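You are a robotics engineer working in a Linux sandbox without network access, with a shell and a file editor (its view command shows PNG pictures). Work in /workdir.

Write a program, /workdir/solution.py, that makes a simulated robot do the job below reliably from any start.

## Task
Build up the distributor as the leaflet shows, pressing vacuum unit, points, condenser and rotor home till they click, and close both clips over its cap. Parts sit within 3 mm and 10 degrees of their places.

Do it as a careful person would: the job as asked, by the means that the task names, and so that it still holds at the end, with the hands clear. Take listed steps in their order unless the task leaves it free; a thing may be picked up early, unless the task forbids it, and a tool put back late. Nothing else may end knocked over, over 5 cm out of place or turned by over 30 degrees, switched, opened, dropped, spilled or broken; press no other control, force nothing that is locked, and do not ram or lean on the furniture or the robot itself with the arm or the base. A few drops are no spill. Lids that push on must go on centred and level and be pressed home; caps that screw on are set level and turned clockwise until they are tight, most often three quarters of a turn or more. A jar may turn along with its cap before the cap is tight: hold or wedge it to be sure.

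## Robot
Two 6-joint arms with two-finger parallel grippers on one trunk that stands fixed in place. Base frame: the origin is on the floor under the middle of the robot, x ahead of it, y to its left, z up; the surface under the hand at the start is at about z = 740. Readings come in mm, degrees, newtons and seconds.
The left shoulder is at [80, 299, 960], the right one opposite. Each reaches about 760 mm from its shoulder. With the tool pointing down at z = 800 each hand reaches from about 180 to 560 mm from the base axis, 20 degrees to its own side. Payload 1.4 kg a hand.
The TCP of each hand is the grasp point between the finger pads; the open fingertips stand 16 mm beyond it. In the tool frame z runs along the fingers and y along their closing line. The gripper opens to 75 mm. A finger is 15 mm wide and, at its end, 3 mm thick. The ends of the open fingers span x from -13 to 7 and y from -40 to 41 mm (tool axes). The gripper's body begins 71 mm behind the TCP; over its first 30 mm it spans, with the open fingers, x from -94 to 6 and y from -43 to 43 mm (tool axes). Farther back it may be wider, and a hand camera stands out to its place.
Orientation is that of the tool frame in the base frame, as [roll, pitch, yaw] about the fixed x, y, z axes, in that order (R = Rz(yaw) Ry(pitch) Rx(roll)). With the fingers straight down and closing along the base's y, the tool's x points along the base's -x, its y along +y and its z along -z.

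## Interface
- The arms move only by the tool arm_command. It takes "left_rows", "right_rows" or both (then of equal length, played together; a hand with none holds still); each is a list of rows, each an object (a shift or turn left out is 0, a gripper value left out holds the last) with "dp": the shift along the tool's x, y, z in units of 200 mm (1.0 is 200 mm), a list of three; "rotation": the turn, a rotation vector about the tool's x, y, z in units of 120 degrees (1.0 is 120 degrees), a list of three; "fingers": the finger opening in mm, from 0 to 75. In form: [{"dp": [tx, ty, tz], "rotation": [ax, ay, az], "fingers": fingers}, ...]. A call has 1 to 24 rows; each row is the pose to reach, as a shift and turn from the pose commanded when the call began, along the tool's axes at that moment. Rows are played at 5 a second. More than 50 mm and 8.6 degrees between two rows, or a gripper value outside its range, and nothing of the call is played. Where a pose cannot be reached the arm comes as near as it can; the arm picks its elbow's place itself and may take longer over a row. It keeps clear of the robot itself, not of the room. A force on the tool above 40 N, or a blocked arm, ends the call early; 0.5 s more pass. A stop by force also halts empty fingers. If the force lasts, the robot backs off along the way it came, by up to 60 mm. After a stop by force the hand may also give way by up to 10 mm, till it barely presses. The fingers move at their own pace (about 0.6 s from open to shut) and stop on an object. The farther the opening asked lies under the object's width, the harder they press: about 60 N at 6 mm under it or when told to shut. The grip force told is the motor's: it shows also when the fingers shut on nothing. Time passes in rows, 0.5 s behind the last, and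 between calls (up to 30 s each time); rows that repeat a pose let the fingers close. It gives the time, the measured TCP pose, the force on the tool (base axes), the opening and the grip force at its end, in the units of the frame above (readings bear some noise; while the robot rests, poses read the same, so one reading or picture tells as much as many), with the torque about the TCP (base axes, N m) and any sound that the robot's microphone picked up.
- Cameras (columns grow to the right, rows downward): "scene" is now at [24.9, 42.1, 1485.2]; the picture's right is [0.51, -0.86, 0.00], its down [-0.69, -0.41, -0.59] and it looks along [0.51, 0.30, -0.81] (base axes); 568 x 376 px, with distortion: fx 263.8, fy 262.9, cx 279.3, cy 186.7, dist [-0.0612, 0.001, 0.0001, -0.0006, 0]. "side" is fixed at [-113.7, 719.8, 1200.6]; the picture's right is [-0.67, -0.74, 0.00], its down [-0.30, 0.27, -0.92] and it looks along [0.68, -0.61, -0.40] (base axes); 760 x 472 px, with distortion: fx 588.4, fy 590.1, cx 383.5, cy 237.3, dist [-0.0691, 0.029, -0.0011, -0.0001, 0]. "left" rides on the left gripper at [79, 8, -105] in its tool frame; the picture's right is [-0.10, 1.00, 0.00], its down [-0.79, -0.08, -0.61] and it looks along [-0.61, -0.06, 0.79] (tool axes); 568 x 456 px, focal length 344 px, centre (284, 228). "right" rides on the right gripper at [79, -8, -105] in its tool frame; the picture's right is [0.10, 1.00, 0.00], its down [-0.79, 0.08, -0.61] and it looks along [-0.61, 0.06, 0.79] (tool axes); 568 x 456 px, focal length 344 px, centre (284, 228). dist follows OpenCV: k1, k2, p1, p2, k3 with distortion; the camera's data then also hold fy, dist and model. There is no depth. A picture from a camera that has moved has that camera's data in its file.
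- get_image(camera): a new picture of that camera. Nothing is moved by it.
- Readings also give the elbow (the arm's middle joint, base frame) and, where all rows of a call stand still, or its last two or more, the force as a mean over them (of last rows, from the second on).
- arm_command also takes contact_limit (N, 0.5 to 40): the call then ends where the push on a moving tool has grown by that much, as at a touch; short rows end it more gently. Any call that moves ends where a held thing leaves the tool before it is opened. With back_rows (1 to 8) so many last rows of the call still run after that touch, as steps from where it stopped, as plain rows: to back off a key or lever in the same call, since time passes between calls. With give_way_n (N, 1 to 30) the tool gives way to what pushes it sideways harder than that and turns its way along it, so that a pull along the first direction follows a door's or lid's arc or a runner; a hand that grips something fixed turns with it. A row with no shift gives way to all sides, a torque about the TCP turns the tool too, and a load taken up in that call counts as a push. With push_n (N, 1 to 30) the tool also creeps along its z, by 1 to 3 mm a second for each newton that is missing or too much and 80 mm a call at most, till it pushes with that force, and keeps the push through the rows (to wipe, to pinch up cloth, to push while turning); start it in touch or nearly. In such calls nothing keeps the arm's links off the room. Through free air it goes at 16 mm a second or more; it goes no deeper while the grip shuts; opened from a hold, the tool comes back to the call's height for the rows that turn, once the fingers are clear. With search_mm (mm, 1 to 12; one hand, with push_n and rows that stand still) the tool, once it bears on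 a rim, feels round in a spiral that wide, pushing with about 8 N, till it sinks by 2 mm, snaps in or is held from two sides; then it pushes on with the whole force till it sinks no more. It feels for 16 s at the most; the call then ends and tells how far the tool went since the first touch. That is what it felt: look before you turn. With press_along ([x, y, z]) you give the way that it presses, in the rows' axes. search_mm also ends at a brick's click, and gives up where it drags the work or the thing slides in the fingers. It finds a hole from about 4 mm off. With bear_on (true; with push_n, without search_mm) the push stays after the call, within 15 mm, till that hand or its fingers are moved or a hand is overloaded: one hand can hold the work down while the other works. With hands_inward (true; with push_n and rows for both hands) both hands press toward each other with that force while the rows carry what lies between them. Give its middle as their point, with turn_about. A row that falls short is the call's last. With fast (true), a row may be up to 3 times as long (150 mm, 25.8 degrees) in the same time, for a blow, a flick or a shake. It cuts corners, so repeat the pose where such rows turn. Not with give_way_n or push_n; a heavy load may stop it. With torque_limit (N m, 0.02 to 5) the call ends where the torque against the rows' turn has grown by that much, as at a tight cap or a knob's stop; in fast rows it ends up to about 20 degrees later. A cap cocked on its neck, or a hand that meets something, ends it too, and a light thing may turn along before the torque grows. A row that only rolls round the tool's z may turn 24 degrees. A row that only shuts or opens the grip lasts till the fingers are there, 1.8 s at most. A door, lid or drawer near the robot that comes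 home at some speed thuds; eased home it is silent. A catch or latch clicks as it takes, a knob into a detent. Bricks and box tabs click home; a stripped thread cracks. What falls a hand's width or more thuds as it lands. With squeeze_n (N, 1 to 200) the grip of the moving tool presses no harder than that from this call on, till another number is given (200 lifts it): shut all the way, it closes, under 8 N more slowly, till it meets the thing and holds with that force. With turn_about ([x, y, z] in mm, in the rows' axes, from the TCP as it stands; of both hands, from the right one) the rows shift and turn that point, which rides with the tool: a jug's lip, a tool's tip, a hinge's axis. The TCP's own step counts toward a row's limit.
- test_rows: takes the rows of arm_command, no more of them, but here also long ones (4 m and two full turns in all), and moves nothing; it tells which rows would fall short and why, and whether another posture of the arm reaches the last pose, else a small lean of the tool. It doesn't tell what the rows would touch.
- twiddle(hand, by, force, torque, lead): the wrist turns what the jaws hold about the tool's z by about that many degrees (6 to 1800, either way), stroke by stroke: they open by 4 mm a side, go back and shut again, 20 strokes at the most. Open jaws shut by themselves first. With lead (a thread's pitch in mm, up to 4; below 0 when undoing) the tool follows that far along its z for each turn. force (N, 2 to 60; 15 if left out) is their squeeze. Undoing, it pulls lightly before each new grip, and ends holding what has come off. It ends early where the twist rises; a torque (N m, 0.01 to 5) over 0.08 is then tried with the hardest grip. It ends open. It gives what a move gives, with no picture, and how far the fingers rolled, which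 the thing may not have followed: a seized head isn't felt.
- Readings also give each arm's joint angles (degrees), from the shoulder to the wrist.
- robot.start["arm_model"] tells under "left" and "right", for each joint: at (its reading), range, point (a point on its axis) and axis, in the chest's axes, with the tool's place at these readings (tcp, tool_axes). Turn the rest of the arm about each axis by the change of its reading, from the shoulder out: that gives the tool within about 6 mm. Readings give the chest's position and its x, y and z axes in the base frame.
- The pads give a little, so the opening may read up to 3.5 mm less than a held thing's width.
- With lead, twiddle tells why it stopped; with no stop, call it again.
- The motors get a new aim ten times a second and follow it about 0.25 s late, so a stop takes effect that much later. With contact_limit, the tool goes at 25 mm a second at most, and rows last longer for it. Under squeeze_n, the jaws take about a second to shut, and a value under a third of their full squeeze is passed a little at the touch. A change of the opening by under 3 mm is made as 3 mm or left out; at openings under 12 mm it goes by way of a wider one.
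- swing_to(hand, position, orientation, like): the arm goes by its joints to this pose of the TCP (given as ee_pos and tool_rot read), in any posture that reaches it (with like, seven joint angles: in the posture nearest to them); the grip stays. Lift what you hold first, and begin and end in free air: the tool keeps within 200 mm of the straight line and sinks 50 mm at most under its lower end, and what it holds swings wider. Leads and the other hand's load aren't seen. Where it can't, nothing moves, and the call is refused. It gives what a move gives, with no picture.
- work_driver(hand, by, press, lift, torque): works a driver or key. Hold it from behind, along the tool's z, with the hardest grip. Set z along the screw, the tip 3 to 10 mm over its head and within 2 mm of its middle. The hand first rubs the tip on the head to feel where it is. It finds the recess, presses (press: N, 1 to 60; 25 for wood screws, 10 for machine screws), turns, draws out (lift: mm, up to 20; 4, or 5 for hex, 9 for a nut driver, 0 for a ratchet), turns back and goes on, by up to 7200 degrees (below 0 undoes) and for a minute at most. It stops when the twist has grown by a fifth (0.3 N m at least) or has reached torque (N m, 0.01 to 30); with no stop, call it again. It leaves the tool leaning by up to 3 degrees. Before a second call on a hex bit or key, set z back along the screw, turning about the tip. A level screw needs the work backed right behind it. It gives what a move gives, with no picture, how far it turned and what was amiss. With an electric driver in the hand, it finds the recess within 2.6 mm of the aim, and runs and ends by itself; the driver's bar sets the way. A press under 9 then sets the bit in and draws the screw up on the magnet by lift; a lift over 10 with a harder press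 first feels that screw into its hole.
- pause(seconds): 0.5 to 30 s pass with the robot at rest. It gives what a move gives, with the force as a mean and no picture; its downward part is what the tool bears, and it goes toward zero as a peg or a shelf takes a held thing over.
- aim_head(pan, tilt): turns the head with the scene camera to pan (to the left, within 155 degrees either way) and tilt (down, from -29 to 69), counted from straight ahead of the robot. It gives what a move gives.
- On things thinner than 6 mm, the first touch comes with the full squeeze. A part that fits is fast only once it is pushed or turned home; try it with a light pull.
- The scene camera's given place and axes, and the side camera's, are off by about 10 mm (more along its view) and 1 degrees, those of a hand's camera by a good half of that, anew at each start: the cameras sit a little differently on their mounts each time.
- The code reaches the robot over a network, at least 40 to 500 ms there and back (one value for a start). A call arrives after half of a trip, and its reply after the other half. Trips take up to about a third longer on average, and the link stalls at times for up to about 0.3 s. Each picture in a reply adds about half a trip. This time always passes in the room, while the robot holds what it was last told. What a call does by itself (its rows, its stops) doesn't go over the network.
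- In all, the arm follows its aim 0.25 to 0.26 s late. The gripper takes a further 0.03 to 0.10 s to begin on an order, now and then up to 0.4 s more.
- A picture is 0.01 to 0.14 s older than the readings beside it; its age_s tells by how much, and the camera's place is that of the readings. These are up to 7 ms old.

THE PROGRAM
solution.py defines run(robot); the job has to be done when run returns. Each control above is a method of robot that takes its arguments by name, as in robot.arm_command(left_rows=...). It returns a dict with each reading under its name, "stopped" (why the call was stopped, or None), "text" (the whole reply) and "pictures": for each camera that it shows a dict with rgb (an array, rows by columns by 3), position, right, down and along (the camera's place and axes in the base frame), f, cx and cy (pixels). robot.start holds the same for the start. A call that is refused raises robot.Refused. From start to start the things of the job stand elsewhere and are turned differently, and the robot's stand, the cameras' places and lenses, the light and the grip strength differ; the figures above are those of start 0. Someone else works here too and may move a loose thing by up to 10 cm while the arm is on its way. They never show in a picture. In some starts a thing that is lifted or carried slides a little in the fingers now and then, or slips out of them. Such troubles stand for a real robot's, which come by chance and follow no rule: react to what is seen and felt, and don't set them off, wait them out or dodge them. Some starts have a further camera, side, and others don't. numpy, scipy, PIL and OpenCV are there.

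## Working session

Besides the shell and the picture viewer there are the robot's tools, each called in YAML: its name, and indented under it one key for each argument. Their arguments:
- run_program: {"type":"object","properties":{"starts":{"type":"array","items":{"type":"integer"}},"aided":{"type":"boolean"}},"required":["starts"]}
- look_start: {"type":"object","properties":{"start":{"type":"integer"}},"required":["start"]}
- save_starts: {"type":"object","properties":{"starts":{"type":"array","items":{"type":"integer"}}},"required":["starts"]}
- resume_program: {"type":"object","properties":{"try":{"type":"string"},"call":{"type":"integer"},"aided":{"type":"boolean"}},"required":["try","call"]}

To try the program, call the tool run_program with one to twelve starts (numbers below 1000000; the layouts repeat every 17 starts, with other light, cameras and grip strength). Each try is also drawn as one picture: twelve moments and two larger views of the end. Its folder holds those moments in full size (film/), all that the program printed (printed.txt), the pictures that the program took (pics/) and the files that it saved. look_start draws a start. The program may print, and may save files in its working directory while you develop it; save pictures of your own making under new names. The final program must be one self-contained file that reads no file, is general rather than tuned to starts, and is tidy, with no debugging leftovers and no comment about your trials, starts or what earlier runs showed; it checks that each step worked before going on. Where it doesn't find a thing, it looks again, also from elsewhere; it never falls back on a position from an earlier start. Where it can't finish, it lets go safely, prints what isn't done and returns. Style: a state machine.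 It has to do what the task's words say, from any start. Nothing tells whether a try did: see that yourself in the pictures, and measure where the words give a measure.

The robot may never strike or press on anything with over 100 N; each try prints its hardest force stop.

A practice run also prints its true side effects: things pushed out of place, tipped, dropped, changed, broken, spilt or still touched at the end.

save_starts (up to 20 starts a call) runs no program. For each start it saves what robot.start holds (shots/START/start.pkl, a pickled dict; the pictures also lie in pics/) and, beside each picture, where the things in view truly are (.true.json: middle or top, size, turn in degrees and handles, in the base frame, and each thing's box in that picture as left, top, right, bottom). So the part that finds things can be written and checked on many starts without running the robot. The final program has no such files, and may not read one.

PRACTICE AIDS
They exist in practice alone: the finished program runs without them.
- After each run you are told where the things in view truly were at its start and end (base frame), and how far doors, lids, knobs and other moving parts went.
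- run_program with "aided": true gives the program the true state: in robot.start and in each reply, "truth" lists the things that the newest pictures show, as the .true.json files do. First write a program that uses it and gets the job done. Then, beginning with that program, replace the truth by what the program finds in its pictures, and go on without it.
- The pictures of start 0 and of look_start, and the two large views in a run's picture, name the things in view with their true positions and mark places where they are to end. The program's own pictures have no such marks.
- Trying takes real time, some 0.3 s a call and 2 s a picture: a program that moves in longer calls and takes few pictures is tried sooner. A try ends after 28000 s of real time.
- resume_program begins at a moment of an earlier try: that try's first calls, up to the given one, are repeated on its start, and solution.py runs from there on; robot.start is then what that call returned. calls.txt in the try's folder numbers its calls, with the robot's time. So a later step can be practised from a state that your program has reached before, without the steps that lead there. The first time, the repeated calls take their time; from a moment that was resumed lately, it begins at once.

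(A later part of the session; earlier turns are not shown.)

run_program:
  starts: [225,226,227,228,229,230,231,232,233,234,235,236]

```text
start 225: the program ran to its end; ended at 1424 s after 586 calls; force stops 0; side effects: none; picture: runs/071_start225/film.png
truly, at the start (base frame, mm): breaker plate middle [256.0, 61.0, 749.0], turned 56.0 degrees; distributor shaft middle [355.0, -79.0, 762.0], turned 32.0 degrees; advance weight middle [383.0, -300.0, 744.0], turned 70.0 degrees; advance weight middle [406.0, -226.0, 744.0], turned -147.0 degrees; distributor cap middle [649.0, -316.0, 790.0], turned 119.0 degrees; vacuum unit middle [395.0, 190.0, 763.0], turned -72.0 degrees; breaker points middle [419.0, 285.0, 747.0], turned 0.0 degrees; condenser middle [521.0, 124.0, 748.0], turned 48.0 degrees; rotor middle [343.0, 54.0, 749.0], turned -88.0 degrees; left spring clip middle [463.0, 106.0, 812.0], turned to 75.0 degrees (shut 0.0, open 75.0); right spring clip middle [463.0, -56.0, 812.0], turned to 75.0 degrees (shut 0.0, open 75.0); distributor leaflet middle [682.0, 48.0, 873.0], turned -85.0 degrees
truly, at the end (base frame, mm): breaker plate middle [459.0, 25.0, 823.0], turned -90.0 degrees; distributor shaft middle [463.0, 25.0, 821.0], turned -87.0 degrees; advance weight middle [451.0, 39.0, 851.0], turned 91.0 degrees; advance weight middle [475.0, 12.0, 850.0], turned -92.0 degrees; distributor cap middle [464.0, 25.0, 868.0], turned 90.0 degrees; vacuum unit middle [401.0, 25.0, 794.0], turned -90.0 degrees; breaker points middle [463.0, 51.0, 826.0], turned -90.0 degrees; condenser middle [463.0, -1.0, 826.0], turned 90.0 degrees; rotor middle [463.0, 16.0, 867.0], turned -90.0 degrees; jerky middle [358.0, 580.0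, 750.0], turned 0.0 degrees; brass thrust washer middle [348.0, -585.0, 744.0], turned -90.0 degrees; zinc anode middle [348.0, -660.0, 747.0], turned -90.0 degrees; smoked cheese middle [513.0, 580.0, 751.0], turned 0.0 degrees; green gift box left front ear middle [310.0, 754.0, 741.0], turned to -0.0 degrees (shut 90.0, open 0.0); green gift box inner wall middle [423.0, 694.0, 741.0], turned to -0.0 degrees (shut 90.0, open 0.0); new propeller middle [473.0, -650.0, 757.0], turned -90.0 degrees
truly, parts that move: left spring clip turns from 0 (shut) to 75 (open) degrees: 75 at the start, 0 to 75 on the way, 0 at the end; right spring clip turns from 0 (shut) to 75 (open) degrees: 75 at the start, -0 to 75 on the way, 0 at the end; green gift box left front ear turns from 90 (shut) to 0 (open) degrees: -0 at the start, -0 to -0 on the way, -0 at the end; green gift box inner wall turns from 90 (shut) to 0 (open) degrees: -0 at the start, -0 to -0 on the way, -0 at the end; green gift box wall top turns from 90 (shut) to 0 (open) degrees: -0 at the start, -0 to -0 on the way, -0 at the end
Setback: the condenser does not click
Setback: the fingers do not get round the weight
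The distributor is built up and both clips are closed.

start 226: the program ran to its end; ended at 1349 s after 518 calls; force stops 0; side effects: none; picture: runs/071_start226/film.png
truly, at the start (base frame, mm): breaker plate middle [452.0, 23.0, 749.0], turned 99.0 degrees; distributor shaft middle [502.0, 331.0, 762.0], turned 47.0 degrees; advance weight middle [311.0, 51.0, 744.0], turned -68.0 degrees; advance weight middle [465.0, -100.0, 744.0], turned -167.0 degrees; distributor cap middle [611.0, -119.0, 790.0], turned 76.0 degrees; vacuum unit middle [349.0, 314.0, 763.0], turned -86.0 degrees; breaker points middle [419.0, 244.0, 747.0], turned 126.0 degrees; condenser middle [406.0, 453.0, 748.0], turned 147.0 degrees; rotor middle [619.0, 120.0, 749.0], turned -78.0 degrees; right spring clip middle [513.0, 94.0, 812.0], turned to 75.0 degrees (shut 0.0, open 75.0); left spring clip middle [513.0, 257.0, 812.0], turned to 75.0 degrees (shut 0.0, open 75.0)
truly, at the end (base frame, mm): breaker plate middle [509.0, 175.0, 823.0], turned -88.0 degrees; distributor shaft middle [513.0, 175.0, 821.0], turned -88.0 degrees; advance weight middle [502.0, 189.0, 851.0], turned 88.0 degrees; advance weight middle [525.0, 162.0, 850.0], turned -89.0 degrees; distributor cap middle [611.0, -119.0, 790.0], turned 76.0 degrees; vacuum unit middle [451.0, 175.0, 794.0], turned -90.0 degrees; breaker points middle [512.0, 201.0, 826.0], turned -89.0 degrees; condenser middle [514.0, 149.0, 826.0], turned -89.0 degrees; rotor middle [619.0, 120.0, 749.0], turned -78.0 degrees; brass thrust washer middle [398.0, -435.0, 744.0], turned -90.0 degrees; zinc anode middle [398.0, -510.0, 747.0], turned -90.0 degrees; left spring clip middle [513.0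, 257.0, 812.0], turned to 75.0 degrees (shut 0.0, open 75.0); new propeller middle [523.0, -500.0, 757.0], turned -90.0 degrees
truly, parts that move: right spring clip turns from 0 (shut) to 75 (open) degrees: 75 at the start, 75 to 75 on the way, 75 at the end; left spring clip turns from 0 (shut) to 75 (open) degrees: 75 at the start, 75 to 75 on the way, 75 at the end; green gift box inner wall turns from 90 (shut) to 0 (open) degrees: -0 at the start, -0 to -0 on the way, -0 at the end
Setback: the points does not sit right
Setback: no way was found to seat the rotor
Setback: no way was found to seat the rotor
Setback: no way was found to seat the rotor
Setback: no way was found to seat the rotor
Setback: no way was found to seat the rotor
Setback: no way was found to seat the rotor
Setback: no way was found to seat the rotor
Setback: no way was found to seat the rotor
Setback: no way was found to seat the rotor
Setback: no way was found to seat the rotor
Setback: no way was found to seat the rotor
Not done: rotor, cap, clip, clip

start 227: the program ran to its end; ended at 1151 s after 515 calls; force stops 0; side effects: none; picture: runs/071_start227/film.png
truly, at the start (base frame, mm): breaker plate middle [350.0, 252.0, 749.0], turned 50.0 degrees; distributor shaft middle [393.0, 87.0, 762.0], turned -140.0 degrees; advance weight middle [401.0, -22.0, 744.0], turned 149.0 degrees; advance weight middle [384.0, 57.0, 744.0], turned -107.0 degrees; distributor cap middle [525.0, 42.0, 790.0], turned -122.0 degrees; vacuum unit middle [495.0, 347.0, 763.0], turned -116.0 degrees; breaker points middle [436.0, 281.0, 747.0], turned 13.0 degrees; condenser middle [408.0, 344.0, 748.0], turned -136.0 degrees; rotor middle [597.0, 280.0, 749.0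], turned -49.0 degrees; left spring clip middle [513.0, 306.0, 812.0], turned to 75.0 degrees (shut 0.0, open 75.0); right spring clip middle [513.0, 144.0, 812.0], turned to 75.0 degrees (shut 0.0, open 75.0)
truly, at the end (base frame, mm): breaker plate middle [509.0, 225.0, 823.0], turned -89.0 degrees; distributor shaft middle [513.0, 225.0, 821.0], turned 89.0 degrees; advance weight middle [524.0, 212.0, 850.0], turned -91.0 degrees; advance weight middle [503.0, 239.0, 851.0], turned 88.0 degrees; distributor cap middle [513.0, 225.0, 868.0], turned -90.0 degrees; vacuum unit middle [451.0, 225.0, 794.0], turned -90.0 degrees; breaker points middle [513.0, 251.0, 826.0], turned -90.0 degrees; condenser middle [513.0, 199.0, 826.0], turned -89.0 degrees; rotor middle [513.0, 216.0, 867.0], turned -90.0 degrees; zinc anode middle [398.0, -460.0, 747.0], turned -90.0 degrees; brass thrust washer middle [398.0, -385.0, 744.0], turned -90.0 degrees; left spring clip middle [513.0, 281.0, 832.0], turned to 0.0 degrees (shut 0.0, open 75.0); new propeller middle [523.0, -450.0, 757.0], turned -90.0 degrees; right spring clip middle [513.0, 169.0, 832.0], turned to 0.0 degrees (shut 0.0, open 75.0)
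truly, parts that move: left spring clip turns from 0 (shut) to 75 (open) degrees: 75 at the start, -0 to 75 on the way, 0 at the end; right spring clip turns from 0 (shut) to 75 (open) degrees: 75 at the start, -0 to 75 on the way, 0 at the end; green gift box inner wall turns from 90 (shut) to 0 (open) degrees: -0 at the start, -0 to -0 on the way, -0 at the end
Setback: the left arm was stopped: stopped in row 8 (left hand): the held thing left the tool; the commanded pose is now the measured one
The distributor is built up and both clips are closed.

start 228: the program ran to its end; ended at 1164 s after 536 calls; force stops 0; side effects: none; picture: runs/071_start228/film.png
truly, at the start (base frame, mm): breaker plate middle [379.0, 177.0, 749.0], turned 141.0 degrees; distributor shaft middle [494.0, 19.0, 762.0], turned -162.0 degrees; advance weight middle [317.0, 79.0, 744.0], turned -57.0 degrees; advance weight middle [411.0, -110.0, 744.0], turned 47.0 degrees; distributor cap middle [662.0, -164.0, 790.0], turned -38.0 degrees; vacuum unit middle [399.0, 305.0, 763.0], turned -65.0 degrees; breaker points middle [509.0, 493.0, 747.0], turned -167.0 degrees; condenser middle [595.0, 304.0, 748.0], turned -122.0 degrees; rotor middle [610.0, 96.0, 749.0], turned 40.0 degrees; left spring clip middle [513.0, 257.0, 812.0], turned to 75.0 degrees (shut 0.0, open 75.0); brass thrust washer middle [398.0, -435.0, 744.0], turned -90.0 degrees; zinc anode middle [398.0, -510.0, 747.0], turned -90.0 degrees; new propeller middle [523.0, -500.0, 757.0], turned -90.0 degrees; right spring clip middle [513.0, 94.0, 812.0], turned to 75.0 degrees (shut 0.0, open 75.0)
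truly, at the end (base frame, mm): breaker plate middle [509.0, 175.0, 823.0], turned -90.0 degrees; distributor shaft middle [513.0, 175.0, 821.0], turned 92.0 degrees; advance weight middle [524.0, 162.0, 850.0], turned -88.0 degrees; advance weight middle [501.0, 188.0, 851.0], turned 92.0 degrees; distributor cap middle [513.0, 176.0, 868.0], turned -90.0 degrees; vacuum unit middle [451.0, 175.0, 794.0], turned -90.0 degrees; breaker points middle [513.0, 201.0, 826.0], turned -90.0 degrees; condenser middle [513.0, 149.0, 826.0], turned 90.0 degrees; rotor middle [513.0, 166.0, 867.0], turned -88.0 degrees; brass thrust washer middle [398.0, -435.0, 744.0], turned -90.0 degrees; zinc anode middle [398.0, -510.0, 747.0], turned -90.0 degrees; left spring clip middle [513.0, 232.0, 832.0], turned to 0.0 degrees (shut 0.0, open 75.0); new propeller middle [523.0, -500.0, 757.0], turned -90.0 degrees; jerky middle [408.0, 730.0, 750.0], turned 0.0 degrees
truly, parts that move: left spring clip turns from 0 (shut) to 75 (open) degrees: 75 at the start, -0 to 75 on the way, 0 at the end; right spring clip turns from 0 (shut) to 75 (open) degrees: 75 at the start, -0 to 75 on the way, 0 at the end; green gift box inner wall turns from 90 (shut) to 0 (open) degrees: -0 at the start, -0 to -0 on the way, -0 at the end
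Setback: the weight is not between the fingers
Setback: the weight is no longer where it was
The distributor is built up and both clips are closed.

start 229: the program ran to its end; ended at 1005 s after 446 calls; force stops 0; side effects: none; picture: runs/071_start229/film.png
truly, at the start (base frame, mm): breaker plate middle [483.0, 243.0, 749.0], turned -45.0 degrees; distributor shaft middle [368.0, -78.0, 763.0], turned -125.0 degrees; advance weight middle [525.0, 6.0, 744.0], turned 177.0 degrees; advance weight middle [238.0, -88.0, 744.0], turned -144.0 degrees; distributor cap middle [337.0, -260.0, 790.0], turned -148.0 degrees; vacuum unit middle [283.0, 139.0, 763.0], turned -67.0 degrees; breaker points middle [327.0, 246.0, 747.0], turned -44.0 degrees; condenser middle [426.0, 469.0, 748.0], turned -103.0 degrees; rotor middle [526.0, -152.0, 749.0], turned 150.0 degrees; left spring clip middle [413.0, 156.0, 812.0], turned to 75.0 degrees (shut 0.0, open 75.0); right spring clip middle [413.0, -6.0, 812.0], turned to 75.0 degrees (shut 0.0, open 75.0); distributor leaflet middle [677.0, 75.0, 873.0], turned -90.0 degrees
truly, at the end (base frame, mm): breaker plate middle [409.0, 75.0, 823.0], turned -90.0 degrees; distributor shaft middle [413.0, 75.0, 821.0], turned 88.0 degrees; advance weight middle [424.0, 61.0, 850.0], turned -91.0 degrees; advance weight middle [403.0, 88.0, 851.0], turned 89.0 degrees; distributor cap middle [412.0, 75.0, 868.0], turned -90.0 degrees; vacuum unit middle [351.0, 75.0, 794.0], turned -90.0 degrees; breaker points middle [413.0, 101.0, 826.0], turned -90.0 degrees; condenser middle [413.0, 49.0, 826.0], turned 90.0 degrees; rotor middle [413.0, 66.0, 867.0], turned -91.0 degrees; brass thrust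 washer middle [298.0, -535.0, 744.0], turned -90.0 degrees; zinc anode middle [298.0, -610.0, 747.0], turned -90.0 degrees; jerky middle [308.0, 630.0, 750.0], turned 0.0 degrees; new propeller middle [423.0, -600.0, 757.0], turned -90.0 degrees; left spring clip middle [413.0, 131.0, 832.0], turned to -0.0 degrees (shut 0.0, open 75.0); smoked cheese middle [463.0, 630.0, 751.0], turned 0.0 degrees; green gift box inner wall middle [373.0, 744.0, 741.0], turned to -0.0 degrees (shut 90.0, open 0.0)
truly, parts that move: left spring clip turns from 0 (shut) to 75 (open) degrees: 75 at the start, -0 to 75 on the way, -0 at the end; right spring clip turns from 0 (shut) to 75 (open) degrees: 75 at the start, -0 to 75 on the way, 0 at the end; green gift box inner wall turns from 90 (shut) to 0 (open) degrees: -0 at the start, -0 to -0 on the way, -0 at the end; green gift box left front ear turns from 90 (shut) to 0 (open) degrees: -0 at the start, -0 to -0 on the way, -0 at the end; green gift box wall top turns from 90 (shut) to 0 (open) degrees: -0 at the start, -0 to -0 on the way, -0 at the end; green gift box front wall turns from 90 (shut) to 0 (open) degrees: -0 at the start, -0 to -0 on the way, -0 at the end
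The distributor is built up and both clips are closed.

start 230: the program ran to its end; ended at 1463 s after 597 calls; force stops 0; side effects: none; picture: runs/071_start230/film.png
truly, at the start (base frame, mm): breaker plate middle [618.0, 75.0, 749.0], turned -171.0 degrees; distributor shaft middle [496.0, 262.0, 787.0], turned 164.0 degrees; advance weight middle [290.0, 121.0, 744.0], turned -88.0 degrees; advance weight middle [338.0, -113.0, 744.0], turned -5.0 degrees; distributor cap middle [377.0, 27.0, 790.0], turned -80.0 degrees; vacuum unit middle [326.0, 190.0, 763.0], turned -101.0 degrees; breaker points middle [644.0, 190.0, 747.0], turned 119.0 degrees; condenser middle [412.0, 210.0, 748.0], turned 140.0 degrees; rotor middle [511.0, -217.0, 749.0], turned -53.0 degrees; left spring clip middle [513.0, 206.0, 812.0], turned to 75.0 degrees (shut 0.0, open 75.0); right spring clip middle [513.0, 44.0, 812.0], turned to 75.0 degrees (shut 0.0, open 75.0)
truly, at the end (base frame, mm): breaker plate middle [509.0, 125.0, 823.0], turned -91.0 degrees; distributor shaft middle [513.0, 125.0, 821.0], turned -88.0 degrees; advance weight middle [502.0, 138.0, 851.0], turned 94.0 degrees; advance weight middle [525.0, 112.0, 850.0], turned -91.0 degrees; distributor cap middle [512.0, 125.0, 868.0], turned -90.0 degrees; vacuum unit middle [451.0, 125.0, 794.0], turned -90.0 degrees; breaker points middle [514.0, 151.0, 826.0], turned -92.0 degrees; condenser middle [513.0, 99.0, 826.0], turned 89.0 degrees; rotor middle [513.0, 116.0, 867.0], turned -90.0 degrees; brass thrust washer middle [398.0, -485.0, 744.0], turned -90.0 degrees; zinc anode middle [398.0, -560.0, 747.0], turned -90.0 degrees; new propeller middle [523.0, -550.0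, 757.0], turned -90.0 degrees; left spring clip middle [513.0, 181.0, 832.0], turned to -0.0 degrees (shut 0.0, open 75.0)
truly, parts that move: left spring clip turns from 0 (shut) to 75 (open) degrees: 75 at the start, -0 to 75 on the way, -0 at the end; right spring clip turns from 0 (shut) to 75 (open) degrees: 75 at the start, -0 to 75 on the way, 0 at the end; green gift box inner wall turns from 90 (shut) to 0 (open) degrees: -0 at the start, -0 to -0 on the way, -0 at the end; green gift box wall top turns from 90 (shut) to 0 (open) degrees: -0 at the start, -0 to -0 on the way, -0 at the end
The distributor is built up and both clips are closed.

start 231: the program ran to its end; ended at 1145 s after 479 calls; force stops 0; side effects: none; picture: runs/071_start231/film.png
truly, at the start (base frame, mm): breaker plate middle [559.0, 441.0, 749.0], turned 165.0 degrees; distributor shaft middle [457.0, -134.0, 762.0], turned 163.0 degrees; advance weight middle [518.0, 189.0, 744.0], turned 113.0 degrees; advance weight middle [414.0, 84.0, 744.0], turned 101.0 degrees; distributor cap middle [602.0, -258.0, 790.0], turned 15.0 degrees; vacuum unit middle [341.0, 195.0, 763.0], turned -92.0 degrees; breaker points middle [574.0, 324.0, 747.0], turned -82.0 degrees; condenser middle [526.0, 255.0, 748.0], turned 32.0 degrees; rotor middle [341.0, 129.0, 749.0], turned 150.0 degrees; left spring clip middle [513.0, 156.0, 812.0], turned to 75.0 degrees (shut 0.0, open 75.0); right spring clip middle [513.0, -6.0, 812.0], turned to 75.0 degrees (shut 0.0, open 75.0); jerky middle [408.0, 630.0, 750.0], turned 0.0 degrees
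truly, at the end (base frame, mm): breaker plate middle [509.0, 74.0, 823.0], turned -89.0 degrees; distributor shaft middle [513.0, 75.0, 821.0], turned 91.0 degrees; advance weight middle [502.0, 88.0, 851.0], turned 91.0 degrees; advance weight middle [525.0, 61.0, 850.0], turned -91.0 degrees; distributor cap middle [513.0, 75.0, 868.0], turned 90.0 degrees; vacuum unit middle [451.0, 75.0, 794.0], turned -90.0 degrees; breaker points middle [513.0, 101.0, 826.0], turned -90.0 degrees; condenser middle [514.0, 49.0, 826.0], turned -89.0 degrees; rotor middle [513.0, 66.0, 867.0], turned -87.0 degrees; brass thrust washer middle [398.0, -535.0, 744.0], turned -90.0 degrees; zinc anode middle [398.0, -610.0, 747.0], turned -90.0 degrees; jerky middle [408.0, 630.0, 750.0], turned 0.0 degrees; new propeller middle [523.0, -600.0, 757.0], turned -90.0 degrees; left spring clip middle [513.0, 131.0, 832.0], turned to -0.0 degrees (shut 0.0, open 75.0)
truly, parts that move: left spring clip turns from 0 (shut) to 75 (open) degrees: 75 at the start, -0 to 75 on the way, -0 at the end; right spring clip turns from 0 (shut) to 75 (open) degrees: 75 at the start, -0 to 75 on the way, 0 at the end; green gift box inner wall turns from 90 (shut) to 0 (open) degrees: -0 at the start, -0 to -0 on the way, -0 at the end; green gift box wall top turns from 90 (shut) to 0 (open) degrees: -0 at the start, -0 to -0 on the way, -0 at the end; green gift box right front ear turns from 90 (shut) to 0 (open) degrees: -0 at the start, -0 to -0 on the way, -0 at the end; green gift box front wall turns from 90 (shut) to 0 (open) degrees: -0 at the start, -0 to -0 on the way, -0 at the end
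Setback: the left arm was stopped: stopped in row 17 (left hand): the held thing left the tool; the commanded pose is now the measured one
The distributor is built up and both clips are closed.

start 232: the program ran to its end; ended at 1073 s after 481 calls; force stops 0; side effects: none; picture: runs/071_start232/film.png
truly, at the start (base frame, mm): breaker plate middle [397.0, 152.0, 749.0], turned 83.0 degrees; distributor shaft middle [570.0, 138.0, 780.0], turned -180.0 degrees; advance weight middle [484.0, 26.0, 744.0], turned -133.0 degrees; advance weight middle [341.0, -31.0, 744.0], turned -91.0 degrees; distributor cap middle [538.0, -101.0, 790.0], turned -77.0 degrees; vacuum unit middle [401.0, 251.0, 763.0], turned -114.0 degrees; breaker points middle [515.0, 494.0, 747.0], turned -66.0 degrees; condenser middle [440.0, 357.0, 748.0], turned -89.0 degrees; rotor middle [363.0, 52.0, 749.0], turned -9.0 degrees; left spring clip middle [513.0, 307.0, 812.0], turned to 75.0 degrees (shut 0.0, open 75.0); right spring clip middle [513.0, 144.0, 812.0], turned to 75.0 degrees (shut 0.0, open 75.0)
truly, at the end (base frame, mm): breaker plate middle [509.0, 225.0, 823.0], turned -89.0 degrees; distributor shaft middle [513.0, 226.0, 821.0], turned -89.0 degrees; advance weight middle [524.0, 213.0, 850.0], turned -89.0 degrees; advance weight middle [501.0, 240.0, 850.0], turned 87.0 degrees; distributor cap middle [512.0, 225.0, 868.0], turned -90.0 degrees; vacuum unit middle [451.0, 225.0, 794.0], turned -90.0 degrees; breaker points middle [512.0, 251.0, 826.0], turned -90.0 degrees; condenser middle [513.0, 199.0, 826.0], turned -90.0 degrees; rotor middle [513.0, 217.0, 867.0], turned -89.0 degrees; zinc anode middle [398.0,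 -460.0, 747.0], turned -90.0 degrees; brass thrust washer middle [398.0, -385.0, 744.0], turned -90.0 degrees; left spring clip middle [513.0, 282.0, 832.0], turned to -0.0 degrees (shut 0.0, open 75.0); new propeller middle [523.0, -450.0, 757.0], turned -90.0 degrees; right spring clip middle [513.0, 169.0, 832.0], turned to -0.0 degrees (shut 0.0, open 75.0)
truly, parts that move: left spring clip turns from 0 (shut) to 75 (open) degrees: 75 at the start, -0 to 75 on the way, -0 at the end; right spring clip turns from 0 (shut) to 75 (open) degrees: 75 at the start, -0 to 75 on the way, -0 at the end; green gift box inner wall turns from 90 (shut) to 0 (open) degrees: -0 at the start, -0 to -0 on the way, -0 at the end
The distributor is built up and both clips are closed.

start 233: the program ran to its end; ended at 1407 s after 563 calls; force stops 0; side effects: none; picture: runs/071_start233/film.png
truly, at the start (base frame, mm): breaker plate middle [269.0, 271.0, 749.0], turned -72.0 degrees; distributor shaft middle [279.0, 2.0, 762.0], turned 102.0 degrees; advance weight middle [287.0, -241.0, 744.0], turned 92.0 degrees; advance weight middle [305.0, -155.0, 744.0], turned 91.0 degrees; distributor cap middle [474.0, -291.0, 790.0], turned 168.0 degrees; vacuum unit middle [304.0, 149.0, 763.0], turned -118.0 degrees; breaker points middle [545.0, -34.0, 747.0], turned -167.0 degrees; condenser middle [553.0, 244.0, 748.0], turned 167.0 degrees; rotor middle [499.0, -49.0, 749.0], turned 125.0 degrees; left spring clip middle [413.0, 57.0, 812.0], turned to 75.0 degrees (shut 0.0, open 75.0); right spring clip middle [413.0, -106.0, 812.0], turned to 75.0 degrees (shut 0.0, open 75.0); distributor leaflet middle [672.0, -15.0, 873.0], turned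 -90.0 degrees
truly, at the end (base frame, mm): breaker plate middle [409.0, -25.0, 823.0], turned -89.0 degrees; distributor shaft middle [413.0, -25.0, 821.0], turned -91.0 degrees; advance weight middle [425.0, -39.0, 850.0], turned -92.0 degrees; advance weight middle [402.0, -12.0, 851.0], turned 89.0 degrees; distributor cap middle [413.0, -25.0, 868.0], turned 90.0 degrees; vacuum unit middle [352.0, -25.0, 794.0], turned -90.0 degrees; breaker points middle [412.0, 1.0, 826.0], turned -89.0 degrees; condenser middle [414.0, -51.0, 826.0], turned 91.0 degrees; rotor middle [413.0, -34.0, 867.0], turned -90.0 degrees; jerky middle [308.0, 530.0, 750.0], turned 0.0 degrees; brass thrust washer middle [298.0, -635.0, 744.0], turned -90.0 degrees; smoked cheese middle [463.0, 530.0, 751.0], turned 0.0 degrees; green gift box inner wall middle [373.0, 644.0, 741.0], turned to -0.0 degrees (shut 90.0, open 0.0); green gift box left front ear middle [260.0, 704.0, 741.0], turned to -0.0 degrees (shut 90.0, open 0.0); green gift box wall top middle [373.0, 673.0, 741.0], turned to -0.0 degrees (shut 90.0, open 0.0); zinc anode middle [298.0, -710.0, 747.0], turned -90.0 degrees
truly, parts that move: left spring clip turns from 0 (shut) to 75 (open) degrees: 75 at the start, 0 to 75 on the way, 0 at the end; right spring clip turns from 0 (shut) to 75 (open) degrees: 75 at the start, -0 to 75 on the way, -0 at the end; green gift box inner wall turns from 90 (shut) to 0 (open) degrees: -0 at the start, -0 to -0 on the way, -0 at the end; green gift box left front ear turns from 90 (shut) to 0 (open) degrees: -0 at the start, -0 to -0 on the way, -0 at the end; green gift box wall top turns from 90 (shut) to 0 (open) degrees: -0 at the start, -0 to -0 on the way, -0 at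 the end; green gift box front wall turns from 90 (shut) to 0 (open) degrees: -0 at the start, -0 to -0 on the way, -0 at the end
Setback: the left arm cannot reach a pose
Setback: the right arm was stopped: stopped in row 5 (right hand): the held thing left the tool; the commanded pose is now the measured one
The distributor is built up and both clips are closed.

start 234: the program ran to its end; ended at 1220 s after 518 calls; force stops 0; side effects: none; picture: runs/071_start234/film.png
truly, at the start (base frame, mm): breaker plate middle [545.0, 322.0, 749.0], turned 30.0 degrees; distributor shaft middle [407.0, -120.0, 762.0], turned 155.0 degrees; advance weight middle [519.0, -211.0, 744.0], turned -27.0 degrees; advance weight middle [544.0, 154.0, 744.0], turned -102.0 degrees; distributor cap middle [326.0, 33.0, 790.0], turned -175.0 degrees; vacuum unit middle [334.0, 169.0, 763.0], turned -80.0 degrees; breaker points middle [531.0, -4.0, 747.0], turned 124.0 degrees; condenser middle [379.0, 389.0, 748.0], turned 130.0 degrees; rotor middle [445.0, -292.0, 749.0], turned 40.0 degrees; left spring clip middle [463.0, 156.0, 812.0], turned to 75.0 degrees (shut 0.0, open 75.0); right spring clip middle [463.0, -6.0, 812.0], turned to 75.0 degrees (shut 0.0, open 75.0); distributor leaflet middle [727.0, 75.0, 873.0], turned -90.0 degrees
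truly, at the end (base frame, mm): breaker plate middle [459.0, 74.0, 823.0], turned -88.0 degrees; distributor shaft middle [463.0, 75.0, 821.0], turned 88.0 degrees; advance weight middle [473.0, 62.0, 850.0], turned -90.0 degrees; advance weight middle [452.0, 88.0, 851.0], turned 90.0 degrees; distributor cap middle [463.0, 75.0, 868.0], turned -90.0 degrees; vacuum unit middle [401.0, 75.0, 794.0], turned -90.0 degrees; condenser middle [464.0, 49.0, 826.0], turned 91.0 degrees; rotor middle [463.0, 66.0, 867.0], turned -90.0 degrees; brass thrust washer middle [348.0, -535.0, 744.0], turned -90.0 degrees; zinc anode middle [348.0, -610.0, 747.0], turned -90.0 degrees; jerky middle [358.0, 630.0, 750.0], turned 0.0 degrees; new propeller middle [473.0, -600.0, 757.0], turned -90.0 degrees; left spring clip middle [463.0, 131.0, 832.0], turned to 0.0 degrees (shut 0.0, open 75.0); smoked cheese middle [513.0, 630.0, 751.0], turned 0.0 degrees
truly, parts that move: left spring clip turns from 0 (shut) to 75 (open) degrees: 75 at the start, 0 to 75 on the way, 0 at the end; right spring clip turns from 0 (shut) to 75 (open) degrees: 75 at the start, -0 to 75 on the way, 0 at the end; green gift box left front ear turns from 90 (shut) to 0 (open) degrees: -0 at the start, -0 to -0 on the way, -0 at the end; green gift box inner wall turns from 90 (shut) to 0 (open) degrees: -0 at the start, -0 to -0 on the way, -0 at the end
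The distributor is built up and both clips are closed.

start 235: the program ran to its end; ended at 1308 s after 516 calls; force stops 0; side effects: none; picture: runs/071_start235/film.png
truly, at the start (base frame, mm): breaker plate middle [658.0, -103.0, 749.0], turned 12.0 degrees; distributor shaft middle [287.0, -315.0, 762.0], turned 87.0 degrees; advance weight middle [238.0, -456.0, 744.0], turned 16.0 degrees; distributor cap middle [356.0, -520.0, 790.0], turned 125.0 degrees; vacuum unit middle [438.0, -144.0, 763.0], turned -126.0 degrees; breaker points middle [416.0, -64.0, 747.0], turned 172.0 degrees; condenser middle [542.0, -174.0, 748.0], turned -67.0 degrees; rotor middle [565.0, -247.0, 749.0], turned -54.0 degrees; right spring clip middle [429.0, -367.0, 812.0], turned to 75.0 degrees (shut 0.0, open 75.0); left spring clip middle [544.0, -252.0, 812.0], turned to 75.0 degrees (shut 0.0, open 75.0); distributor leaflet middle [672.0, -483.0, 873.0], turned -137.0 degrees
truly, at the end (base frame, mm): breaker plate middle [483.0, -307.0, 823.0], turned -134.0 degrees; distributor shaft middle [487.0, -310.0, 821.0], turned -131.0 degrees; advance weight middle [486.0, -328.0, 850.0], turned -135.0 degrees; advance weight middle [487.0, -291.0, 851.0], turned 43.0 degrees; distributor cap middle [487.0, -310.0, 868.0], turned 45.0 degrees; vacuum unit middle [443.0, -266.0, 794.0], turned -135.0 degrees; breaker points middle [504.0, -291.0, 826.0], turned -134.0 degrees; condenser middle [468.0, -329.0, 826.0], turned -134.0 degrees; rotor middle [480.0, -316.0, 867.0], turned -134.0 degrees; right spring clip middle [447.0, -350.0, 832.0], turned to -0.0 degrees (shut 0.0, open 75.0); left spring clip middle [526.0, -270.0, 832.0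], turned to 0.0 degrees (shut 0.0, open 75.0)
truly, parts that move: right spring clip turns from 0 (shut) to 75 (open) degrees: 75 at the start, -0 to 75 on the way, -0 at the end; left spring clip turns from 0 (shut) to 75 (open) degrees: 75 at the start, -0 to 75 on the way, 0 at the end; green gift box inner wall turns from 90 (shut) to 0 (open) degrees: -0 at the start, -0 to -0 on the way, -0 at the end; green gift box wall top turns from 90 (shut) to 0 (open) degrees: -0 at the start, -0 to -0 on the way, -0 at the end
Setback: the plate is not between the fingers
Setback: the plate is no longer where it was
The distributor is built up and both clips are closed.

start 236: the program ran to its end; ended at 1318 s after 540 calls; force stops 1, the hardest at 40 N; side effects: none; picture: runs/071_start236/film.png
truly, at the start (base frame, mm): breaker plate middle [413.0, 510.0, 749.0], turned 29.0 degrees; distributor shaft middle [399.0, 50.0, 762.0], turned 161.0 degrees; advance weight middle [491.0, -8.0, 744.0], turned 160.0 degrees; advance weight middle [329.0, -85.0, 744.0], turned 110.0 degrees; distributor cap middle [558.0, -204.0, 790.0], turned 17.0 degrees; vacuum unit middle [380.0, 178.0, 763.0], turned -104.0 degrees; breaker points middle [571.0, 234.0, 747.0], turned -50.0 degrees; condenser middle [452.0, 367.0, 748.0], turned -106.0 degrees; rotor middle [571.0, -101.0, 749.0], turned 42.0 degrees; left spring clip middle [513.0, 206.0, 812.0], turned to 75.0 degrees (shut 0.0, open 75.0); right spring clip middle [513.0, 44.0, 812.0], turned to 75.0 degrees (shut 0.0, open 75.0)
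truly, at the end (base frame, mm): breaker plate middle [509.0, 125.0, 823.0], turned -90.0 degrees; distributor shaft middle [513.0, 125.0, 821.0], turned 88.0 degrees; advance weight middle [524.0, 110.0, 850.0], turned -95.0 degrees; advance weight middle [502.0, 138.0, 851.0], turned 87.0 degrees; distributor cap middle [513.0, 125.0, 868.0], turned -90.0 degrees; vacuum unit middle [451.0, 125.0, 794.0], turned -90.0 degrees; breaker points middle [513.0, 151.0, 826.0], turned -90.0 degrees; condenser middle [513.0, 99.0, 826.0], turned 90.0 degrees; rotor middle [513.0, 116.0, 867.0], turned -90.0 degrees; brass thrust washer middle [398.0, -485.0, 744.0], turned -90.0 degrees; zinc anode middle [398.0, -560.0, 747.0], turned -90.0 degrees; jerky middle [408.0, 680.0, 750.0], turned 0.0 degrees; new propeller middle [523.0, -550.0, 757.0], turned -90.0 degrees; left spring clip middle [513.0, 181.0, 832.0], turned to -0.0 degrees (shut 0.0, open 75.0)
truly, parts that move: left spring clip turns from 0 (shut) to 75 (open) degrees: 75 at the start, -0 to 75 on the way, -0 at the end; right spring clip turns from 0 (shut) to 75 (open) degrees: 75 at the start, -0 to 75 on the way, -0 at the end; green gift box inner wall turns from 90 (shut) to 0 (open) degrees: -0 at the start, -0 to -0 on the way, -0 at the end; green gift box wall top turns from 90 (shut) to 0 (open) degrees: -0 at the start, -0 to -0 on the way, -0 at the end
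The distributor is built up and both clips are closed.
```

View /workdir/runs/071_start226/film.png

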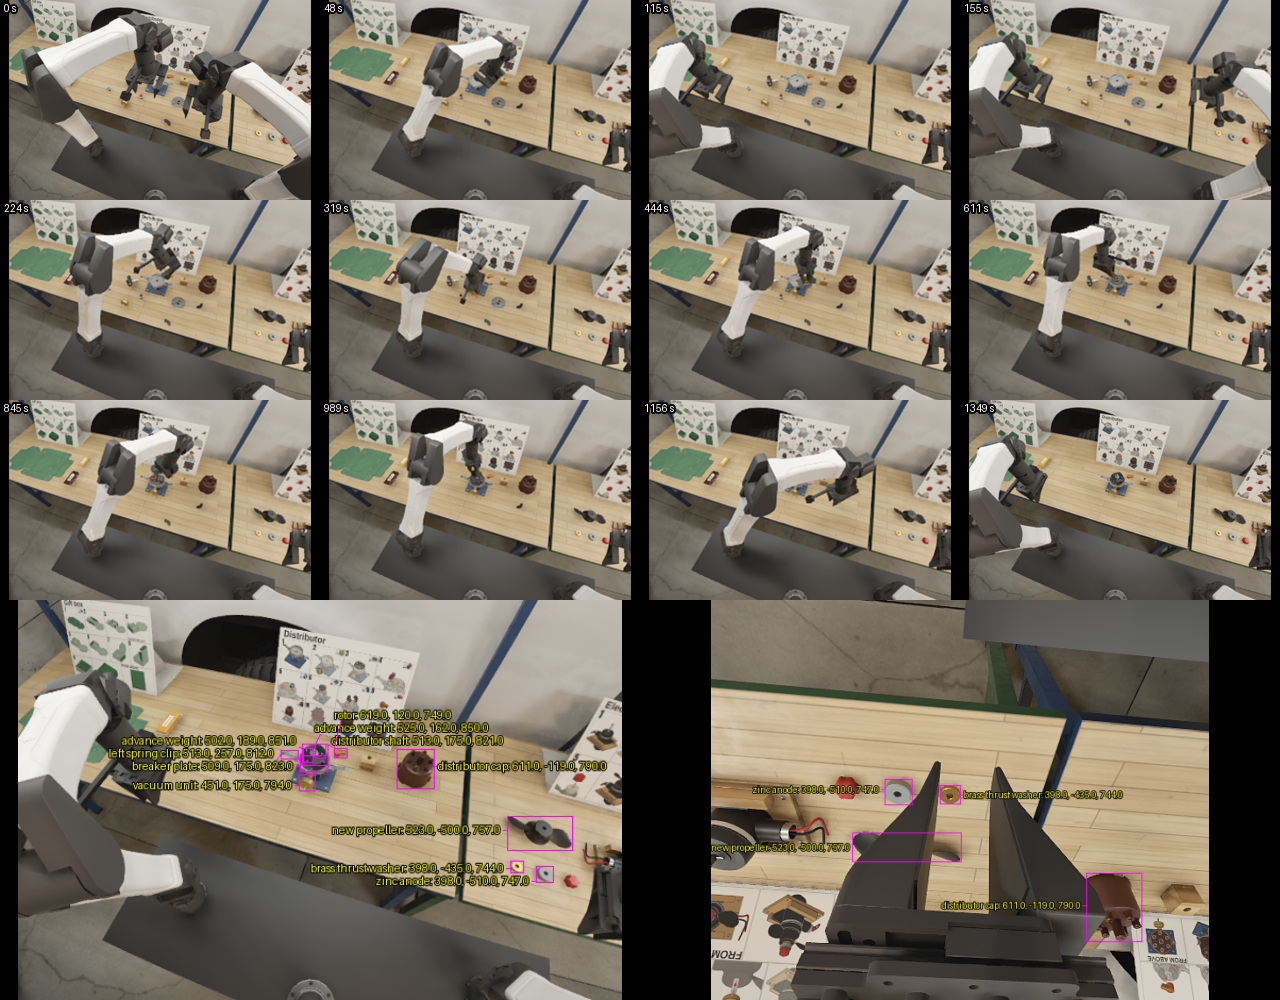

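```bash
cd /workdir; sed -n 1630,1856p solution.py; cat sim.py
```

```text
class Move:
    """A part's way from where it lies: the arm, the grasp, and its seat or a stop on the bench.

    A part that is shoved is not held: the grasp is where the fingertips start behind it."""

    def __init__(self, cost, part, arm, grasp, goal, final=False, shoved=False):
        self.cost, self.part, self.arm, self.grasp, self.goal = cost, part, arm, grasp, goal
        self.final, self.shoved = final, shoved


def cheapest(costs, count):
    return dict(sorted(costs.items(), key=lambda item: item[1])[:count])


class Planner:
    """Finds a grasp that serves both where a part lies and at its seat, or else a stop between."""

    def __init__(self, arms, others, part, seat, base, shunned, least_room):
        self.arms, self.others, self.part, self.seat, self.base = arms, others, part, seat, base
        self.shunned, self.least_room = shunned, least_room
        self.lying = [thing for thing in others if thing.kind in GRASPS and not thing.aloft]
        self.way = base[:3, :3] @ seat.way
        self.choices = list(itertools.product(arms, GRASPS[part.kind]))

    @staticmethod
    def awkwardness(arm, tool, opening, rise):
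        """The cost of a tool pose for an arm that must get there from a rise away."""
        joints = arm.joints_for(tool)
        if joint_room(joints) < 2.5 or joint_room(arm.joints_for(shift(*rise) @ tool)) < 1.5:
            return math.inf
        gap = stand_gap(arm, joints, opening) - DRAW_BACK * max(tool[0, 2], 0) if tool[0, 3] < 430 else math.inf
        if gap < 14:
            return math.inf
        return ((angle_between(tool[:3, 2], -UP) / 35) ** 2 + max(0, 1 - joint_room(joints) / 15) * 2
                + max(0, 60 - joints[2]) / 25 + max(0, 34 - joints[2]) / 3 + max(0, 40 - gap) / 6)

    def reachable(self, frame, choices, low=0.8):
        """The cost of those pairs of an arm and a grasp that get at the part over an empty bench."""
        costs = {}
        for arm, grasp in choices:
            tool = frame @ grasp.tool
            if tool[2, 2] < -0.6 and abs(tool[2, 1]) < 0.5 and bench_gap(tool, grasp.opening) > low:
                lean = abs(tool[2, 1])
                cost = self.awkwardness(arm, tool, grasp.opening, 20 * UP) + grasp.cost + 5 * lean
                if cost < math.inf and (lean < 0.2 or not grasp.firm):
                    costs[arm, grasp] = cost
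        return costs

    def room(self, tools, opening, things=None):
        """The hand's least distance from things at some poses."""
        gap = 10
        for tool in tools:
            if gap > -1:
                gap = things_gap(self.others if things is None else things, tool, opening, gap)
        return gap

    def screened(self, arm, frame, grasp):
        """How much other things keep the camera from seeing a part that the hand comes down on, from 0 to 1."""
        eye = (frame @ grasp.tool @ arm.mount)[:3, 3] + 30 * UP
        return 1 - points_gap(self.others, np.linspace(carry(frame, grasp.middle), eye, 14)[2:], 12) / 12

    def distrust(self, arm, grasp):
        """The cost of being like the grasps that have led to setbacks."""
        return 2 * sum(arm is other and norm(step_between(tool, grasp.tool)[3:]) < 22 for other, tool in self.shunned)

    def level_choices(self, up):
        """The pairs of an arm and a grasp that come from above and close level, given the part's upward way."""
        return [(arm, grasp) for arm, grasp in self.choices
                if abs(up @ grasp.tool[:3, 1]) < 0.2 and up @ grasp.tool[:3, 2] < -0.6]

    def picks(self, frame=None, rough=True):
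        """The cost of each way to pick the part up, with rough ways only where there is no good one."""
        def roomy(choices):
            costs = {}
            for (arm, grasp), cost in cheapest(self.reachable(frame, choices), None).items():
                tools = descent(frame @ grasp.tool) if len(costs) < 200 else None
                room = self.room(tools, grasp.opening) if tools else 0
                if room > self.least_room and self.room(tools[1:], grasp.opening, [part]) > 3:
                    costs[arm, grasp] = (cost + (10 - room) ** 2 / 12 + 4 * self.screened(arm, frame, grasp)
                                         + self.distrust(arm, grasp))
            return costs

        frame = self.part.frame if frame is None else frame
        part, level = Thing(self.part.kind, frame), self.level_choices(frame[2, :3])
        costs = roomy(level)
        if rough and min(costs.values(), default=math.inf) > 5:
            costs.update(roomy((arm, skewed) for arm, grasp in level for skewed in grasp.skewed(part.kind, frame)))
        return costs

    def blindness(self, arm, tool, goal):
        """The cost of a poor view of the seat from the camera."""
        camera = shift(*(-self.way * self.seat.mouth)) @ tool @ arm.mount
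        mouth = goal[:3, 3] - self.way * self.seat.mouth
        _, down, along = carry(inv(camera), mouth)
        steep = angle_between(mouth - camera[:3, 3], -UP)
        return max(0, -down / along - 0.35) * 40 + max(0, steep - 60) / 10 + max(0, 18 - steep) / 4

    def seatings(self, choices, enough=12, least_room=0.3):
        """The cheapest moves by which these pairs of an arm and a grasp seat the part."""
        options, rise = [], -self.way * (self.seat.mouth + 12)
        goals = [self.base @ frame for frame in self.seat.frames]
        if self.seat.turned_in:
            goals = [min(goals, key=lambda goal: norm(step_between(goal, self.part.frame)))]
        for ((arm, grasp), before), goal in itertools.product(choices.items(), goals):
            tool = shift(*(-self.way * self.seat.let_go)) @ goal @ grasp.tool
            if grasp.firm and tool[2, 2] < -0.6 and bench_gap(tool, grasp.opening) > 4:
                cost = before + self.awkwardness(arm, tool, grasp.opening, rise)
                if cost < math.inf:
                    cost += self.blindness(arm, tool, goal)
                    options.append((Move(cost, self.part, arm, grasp, goal, final=True), tool))
        moves = {}
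        for move, tool in sorted(options, key=lambda option: option[0].cost):
            if len(moves) < enough and (move.arm, move.grasp) not in moves:
                tools = [shift(*(share * rise)) @ tool for share in (0, 0.2, 0.45, 0.7, 1, 1.5, 2)]
                room = self.room(tools[:5], move.grasp.width + 2)
                if room > least_room and self.room(tools, move.grasp.opening, self.lying) > 6 + least_room:
                    move.cost += max(0, 4 - room) / 2
                    moves[move.arm, move.grasp] = move
        return moves

    def ways_down(self, now):
        """The turns in which a part that lay so may be let go on the bench, each with the one it comes to rest in."""
        kind = self.part.kind
        if kind.axis is not None:
            now = LEVEL if kind is VACUUM else ry(65) @ rz(heading((-now[2, 0], now[2, 1])))
        yield now, now
        for rest in (rest[:3, :3] for rest in kind.rests if kind.axis is None):
            if abs(rest[2] @ now[2]) < 0.5 and rest[2, 2] > now[2, 2] - 0.5:
                short = 5 if kind is WEIGHT and rest[2, 2] < 0.5 else 24
                yield rest @ rotmat(unit(np.cross(now[2], rest[2])) * short), rest

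    def prospects(self, rest):
        """What remains to be done after each way to pick the part from this turn: seat it, or tip it farther up."""
        choices = self.level_choices(rest[2])
        costs = {choice: move.cost for choice, move in self.seatings(dict.fromkeys(choices, 0), 60).items()}
        for held, then in self.ways_down(rest):
            frame = shift(0, 0, TABLE) @ self.part.kind.resting(held)
            for arm, grasp in choices if then[2, 2] > rest[2, 2] + 0.5 else []:
                tool = frame @ grasp.tool
                if tool[2, 2] < -0.7 and abs(tool[2, 1]) < 0.2 and bench_gap(tool, grasp.opening) > -1:
                    costs.setdefault((arm, grasp), 16 - 8 * then[2, 2])
        return costs

    def relay(self, picks, spots):
        """The move to the stop on the bench from which the seat is best reached, or None."""
        picks, best, kind = cheapest(picks, 50), None, self.part.kind
        for held, rest in self.ways_down(kind.lying_near(self.part.frame)[:3, :3]):
            prospects = self.prospects(rest)
            for spot, turn in itertools.product(spots, range(0, 360, 30)):
                goal = pose(rz(turn), spot) @ kind.resting(held)
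                puts = {choice: cost + picks[choice] for choice, cost in self.reachable(goal, picks, -1).items()}
                if puts and norm(step_between(self.part.frame, goal)) > 25:
                    onward = self.reachable(pose(rz(turn), spot) @ kind.resting(rest), prospects)
                    onward = sorted(cost + prospects[choice] for choice, cost in onward.items())
                    onward = np.mean(onward[:4]) if len(onward) > 1 else 30 + abs(spot[1]) / 100
                    for (arm, grasp), cost in cheapest(puts, 3).items():
                        if ((best is None or cost + onward < best.cost)
                                and self.room(descent(goal @ grasp.tool), grasp.opening) > 9):
                            best = Move(cost + onward, self.part, arm, grasp, goal)
        return best

    def strokes(self, course, length):
        """The moves that shove the part so far along the bench with the fingertips, the cheapest first."""
        part, moves = self.part, []
        points = carry(part.frame, part.kind.cloud)
        centre, way = points.mean(axis=0) * [1, 1, 0], rz(course)[:, 0]
        along, across, _ = ((points - centre) @ rz(course)).T
        tip = centre + way * (along[np.abs(across) < 9].min() - 14) + (TABLE + 5) * UP
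        for swing, lean, roll in itertools.product(range(0, 360, 30), (8, 20, 32, 44), range(0, 360, 30)):
            tool = pose(rz(swing) @ rx(lean) @ rz(roll) @ DOWN, tip) @ shift(*-FINGERTIP)
            tool = shift(0, 0, 2 - bench_gap(tool, SHOVE_OPENING)) @ tool
            for arm in self.arms if carry(tool, FINGERTIP)[2] < TABLE + 6 else []:
                cost = sum(self.awkwardness(arm, shift(*(step * way)) @ tool, SHOVE_OPENING, 10 * UP)
                           for step in (0, length + 8)) / 2
                grasp = Grasp(inv(part.frame) @ tool, part.kind.mesh.middle, SHOVE_OPENING, 0)
                moves.append(Move(cost + self.distrust(arm, grasp), part, arm, grasp,
                                  shift(*((length + 8) * way)) @ part.frame, shoved=True))
        return sorted((move for move in moves if move.cost < math.inf), key=lambda move: move.cost)

    def shove(self):
        """The move that shoves a part which the fingers cannot get round to a better place, or None."""
        part, places = self.part, []
        points = carry(part.frame, part.kind.cloud)
        for course, length in itertools.product(range(0, 360, 30), (30, 60)):
            way = rz(course)[:, 0] * length
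            gaps = [points_gap(self.others, points + share * way, 50) for share in (0, 0.3, 0.6, 1)]
            if min(gaps[1:]) > min(gaps[0], 8):
                picks = self.picks(shift(*way) @ part.frame, rough=False)
                far = min(norm(part.middle + way - arm.foot) for arm in self.arms)
                places.append((np.mean(sorted([*picks.values(), 12, 12, 12, 12])[:4]) - gaps[-1] / 10
                               + max(0, far - 480) / 15 + length / 40, course, length))
        for _, course, length in sorted(places):
            for move in self.strokes(course, length):
                start, end = part.frame @ move.grasp.tool, move.goal @ move.grasp.tool
                if (self.room(descent(start), SHOVE_OPENING, [part]) > 2
                        and self.room([*descent(start), blend(start, end, 0.5), *descent(end)], SHOVE_OPENING) > 4):
                    return move
        return None

    def seat_is_open(self):
        """Whether the part and the hand have room at the seat."""
        goal, reach = self.base @ self.seat.frames[0], np.linspace(0, self.seat.mouth + 30, 4)
        passage = np.vstack([carry(goal, self.part.kind.cloud) - out * self.way for out in reach])
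        return points_gap(self.lying, passage, 6) > 5 and self.seatings(dict.fromkeys(self.choices, 0), 1)

    def plan(self, spots):
        """The best move for the part, or None."""
        if not self.seat_is_open():
            return None
        picks = self.picks()
        move = min(self.seatings(picks).values(), key=lambda move: move.cost, default=None)
        if (move is None or move.cost > 7) and not self.seat.turned_in:
            relay = self.relay(picks, spots)
            if relay and (move is None or relay.cost + 4 < move.cost):
                return relay
        return move


# ----------------------------------------------------------------------------------------------
# Moving about and looking
# ----------------------------------------------------------------------------------------------

LOOSE = [CAP, PLATE, SHAFT, VACUUM, ROTOR, BLOCK, POINTS, WEIGHT, WEIGHT, CONDENSER]


from maps import *
def finished(job):
    w=job.world
    for t in job.loose: w.things.remove(t)
    for i,seat in enumerate(SEATS):
        if i!=4: t=Thing(seat.kind,job.base_frame(seat)@seat.frames[0]); w.things.append(t); job.seated.append(t)
    job.step=len(SEATS)
def clips(job):
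    out=[]
    for side in (1,-1):
        try: a,rot=job.plan_clip(side)
        except Setback: out.append('clip NONE'); continue
        z=-rot[:,2]; way=job.clip_way(side,rot); J=a.joints_for(way[-1]); st=a.strain(-25*side*job.housing.frame[:3,1],carry(way[-1],FINGERTIP),J)
        sw=heading(z)-90; ln=angle_between(z,UP); roll=heading((inv(pose(rz(sw)@rx(-ln)))[:3,:3]@rot@DOWN)[:,0])
        out.append(f'clip{a.name[0].upper()} sw{sw:.0f} ln{ln:.0f} roll{roll:.0f} ramp{math.degrees(math.asin((FINGER_FACES@rot[2]).max())):.0f} strain{np.abs(st).max():.0f} room{joint_room(J+st):.0f}')
    return out
if __name__=='__main__':
  only=sys.argv[1]=='clips'
  for s in map(int,sys.argv[1+only:]):
    job=survey_of(s); w=job.world; out=[]; T=time.time()
    if only: finished(job)
    while True:
        job.oriented=w.find(CAP)[0] if w.find(CAP) else None
        try: st=job.choose().__name__
        except Setback as e: out.append(f'FAIL {e}'); break
        if st=='close_clip': out+=clips(job) if only else []; break
        if st!='approach': out.append(st); break
        m=job.move; part=m.part
        tl=lambda F:f"{angle_between((F@m.grasp.tool)[:3,2],-UP)*np.sign((F@m.grasp.tool)[2,0]*-1):.0f}"
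        room=things_gap(job.others(part),part.frame@m.grasp.tool,m.grasp.opening)
        out.append(f"{part.kind.name[:4]}:{m.arm.name[0].upper()}{tl(part.frame)}/{tl(m.goal)}"+('' if m.grasp in GRASPS[part.kind] else '*')+(f'r{room:.0f}' if room<6 else '')+(f'({m.cost:.0f})' if m.final else f'SHOVE{(inv(job.housing.frame)@m.goal-inv(job.housing.frame)@part.frame)[:2,3].round()}' if m.shoved else '>')+('' if raised(m.arm,job.grasp_pose(24),HOVER-24) is not None else 'NOHOVER'))
        w.things.remove(part); part=Thing(part.kind,m.goal if m.final else part.kind.lying_near(m.goal)); w.things.append(part)
        if m.final:
            job.step+=1; job.tries=0
            if job.step!=5: job.seated.append(part)
        if job.tries>7: out.append('LOOP'); break
    print(s,f'{time.time()-T:.0f}s',' '.join(out),flush=True)
```

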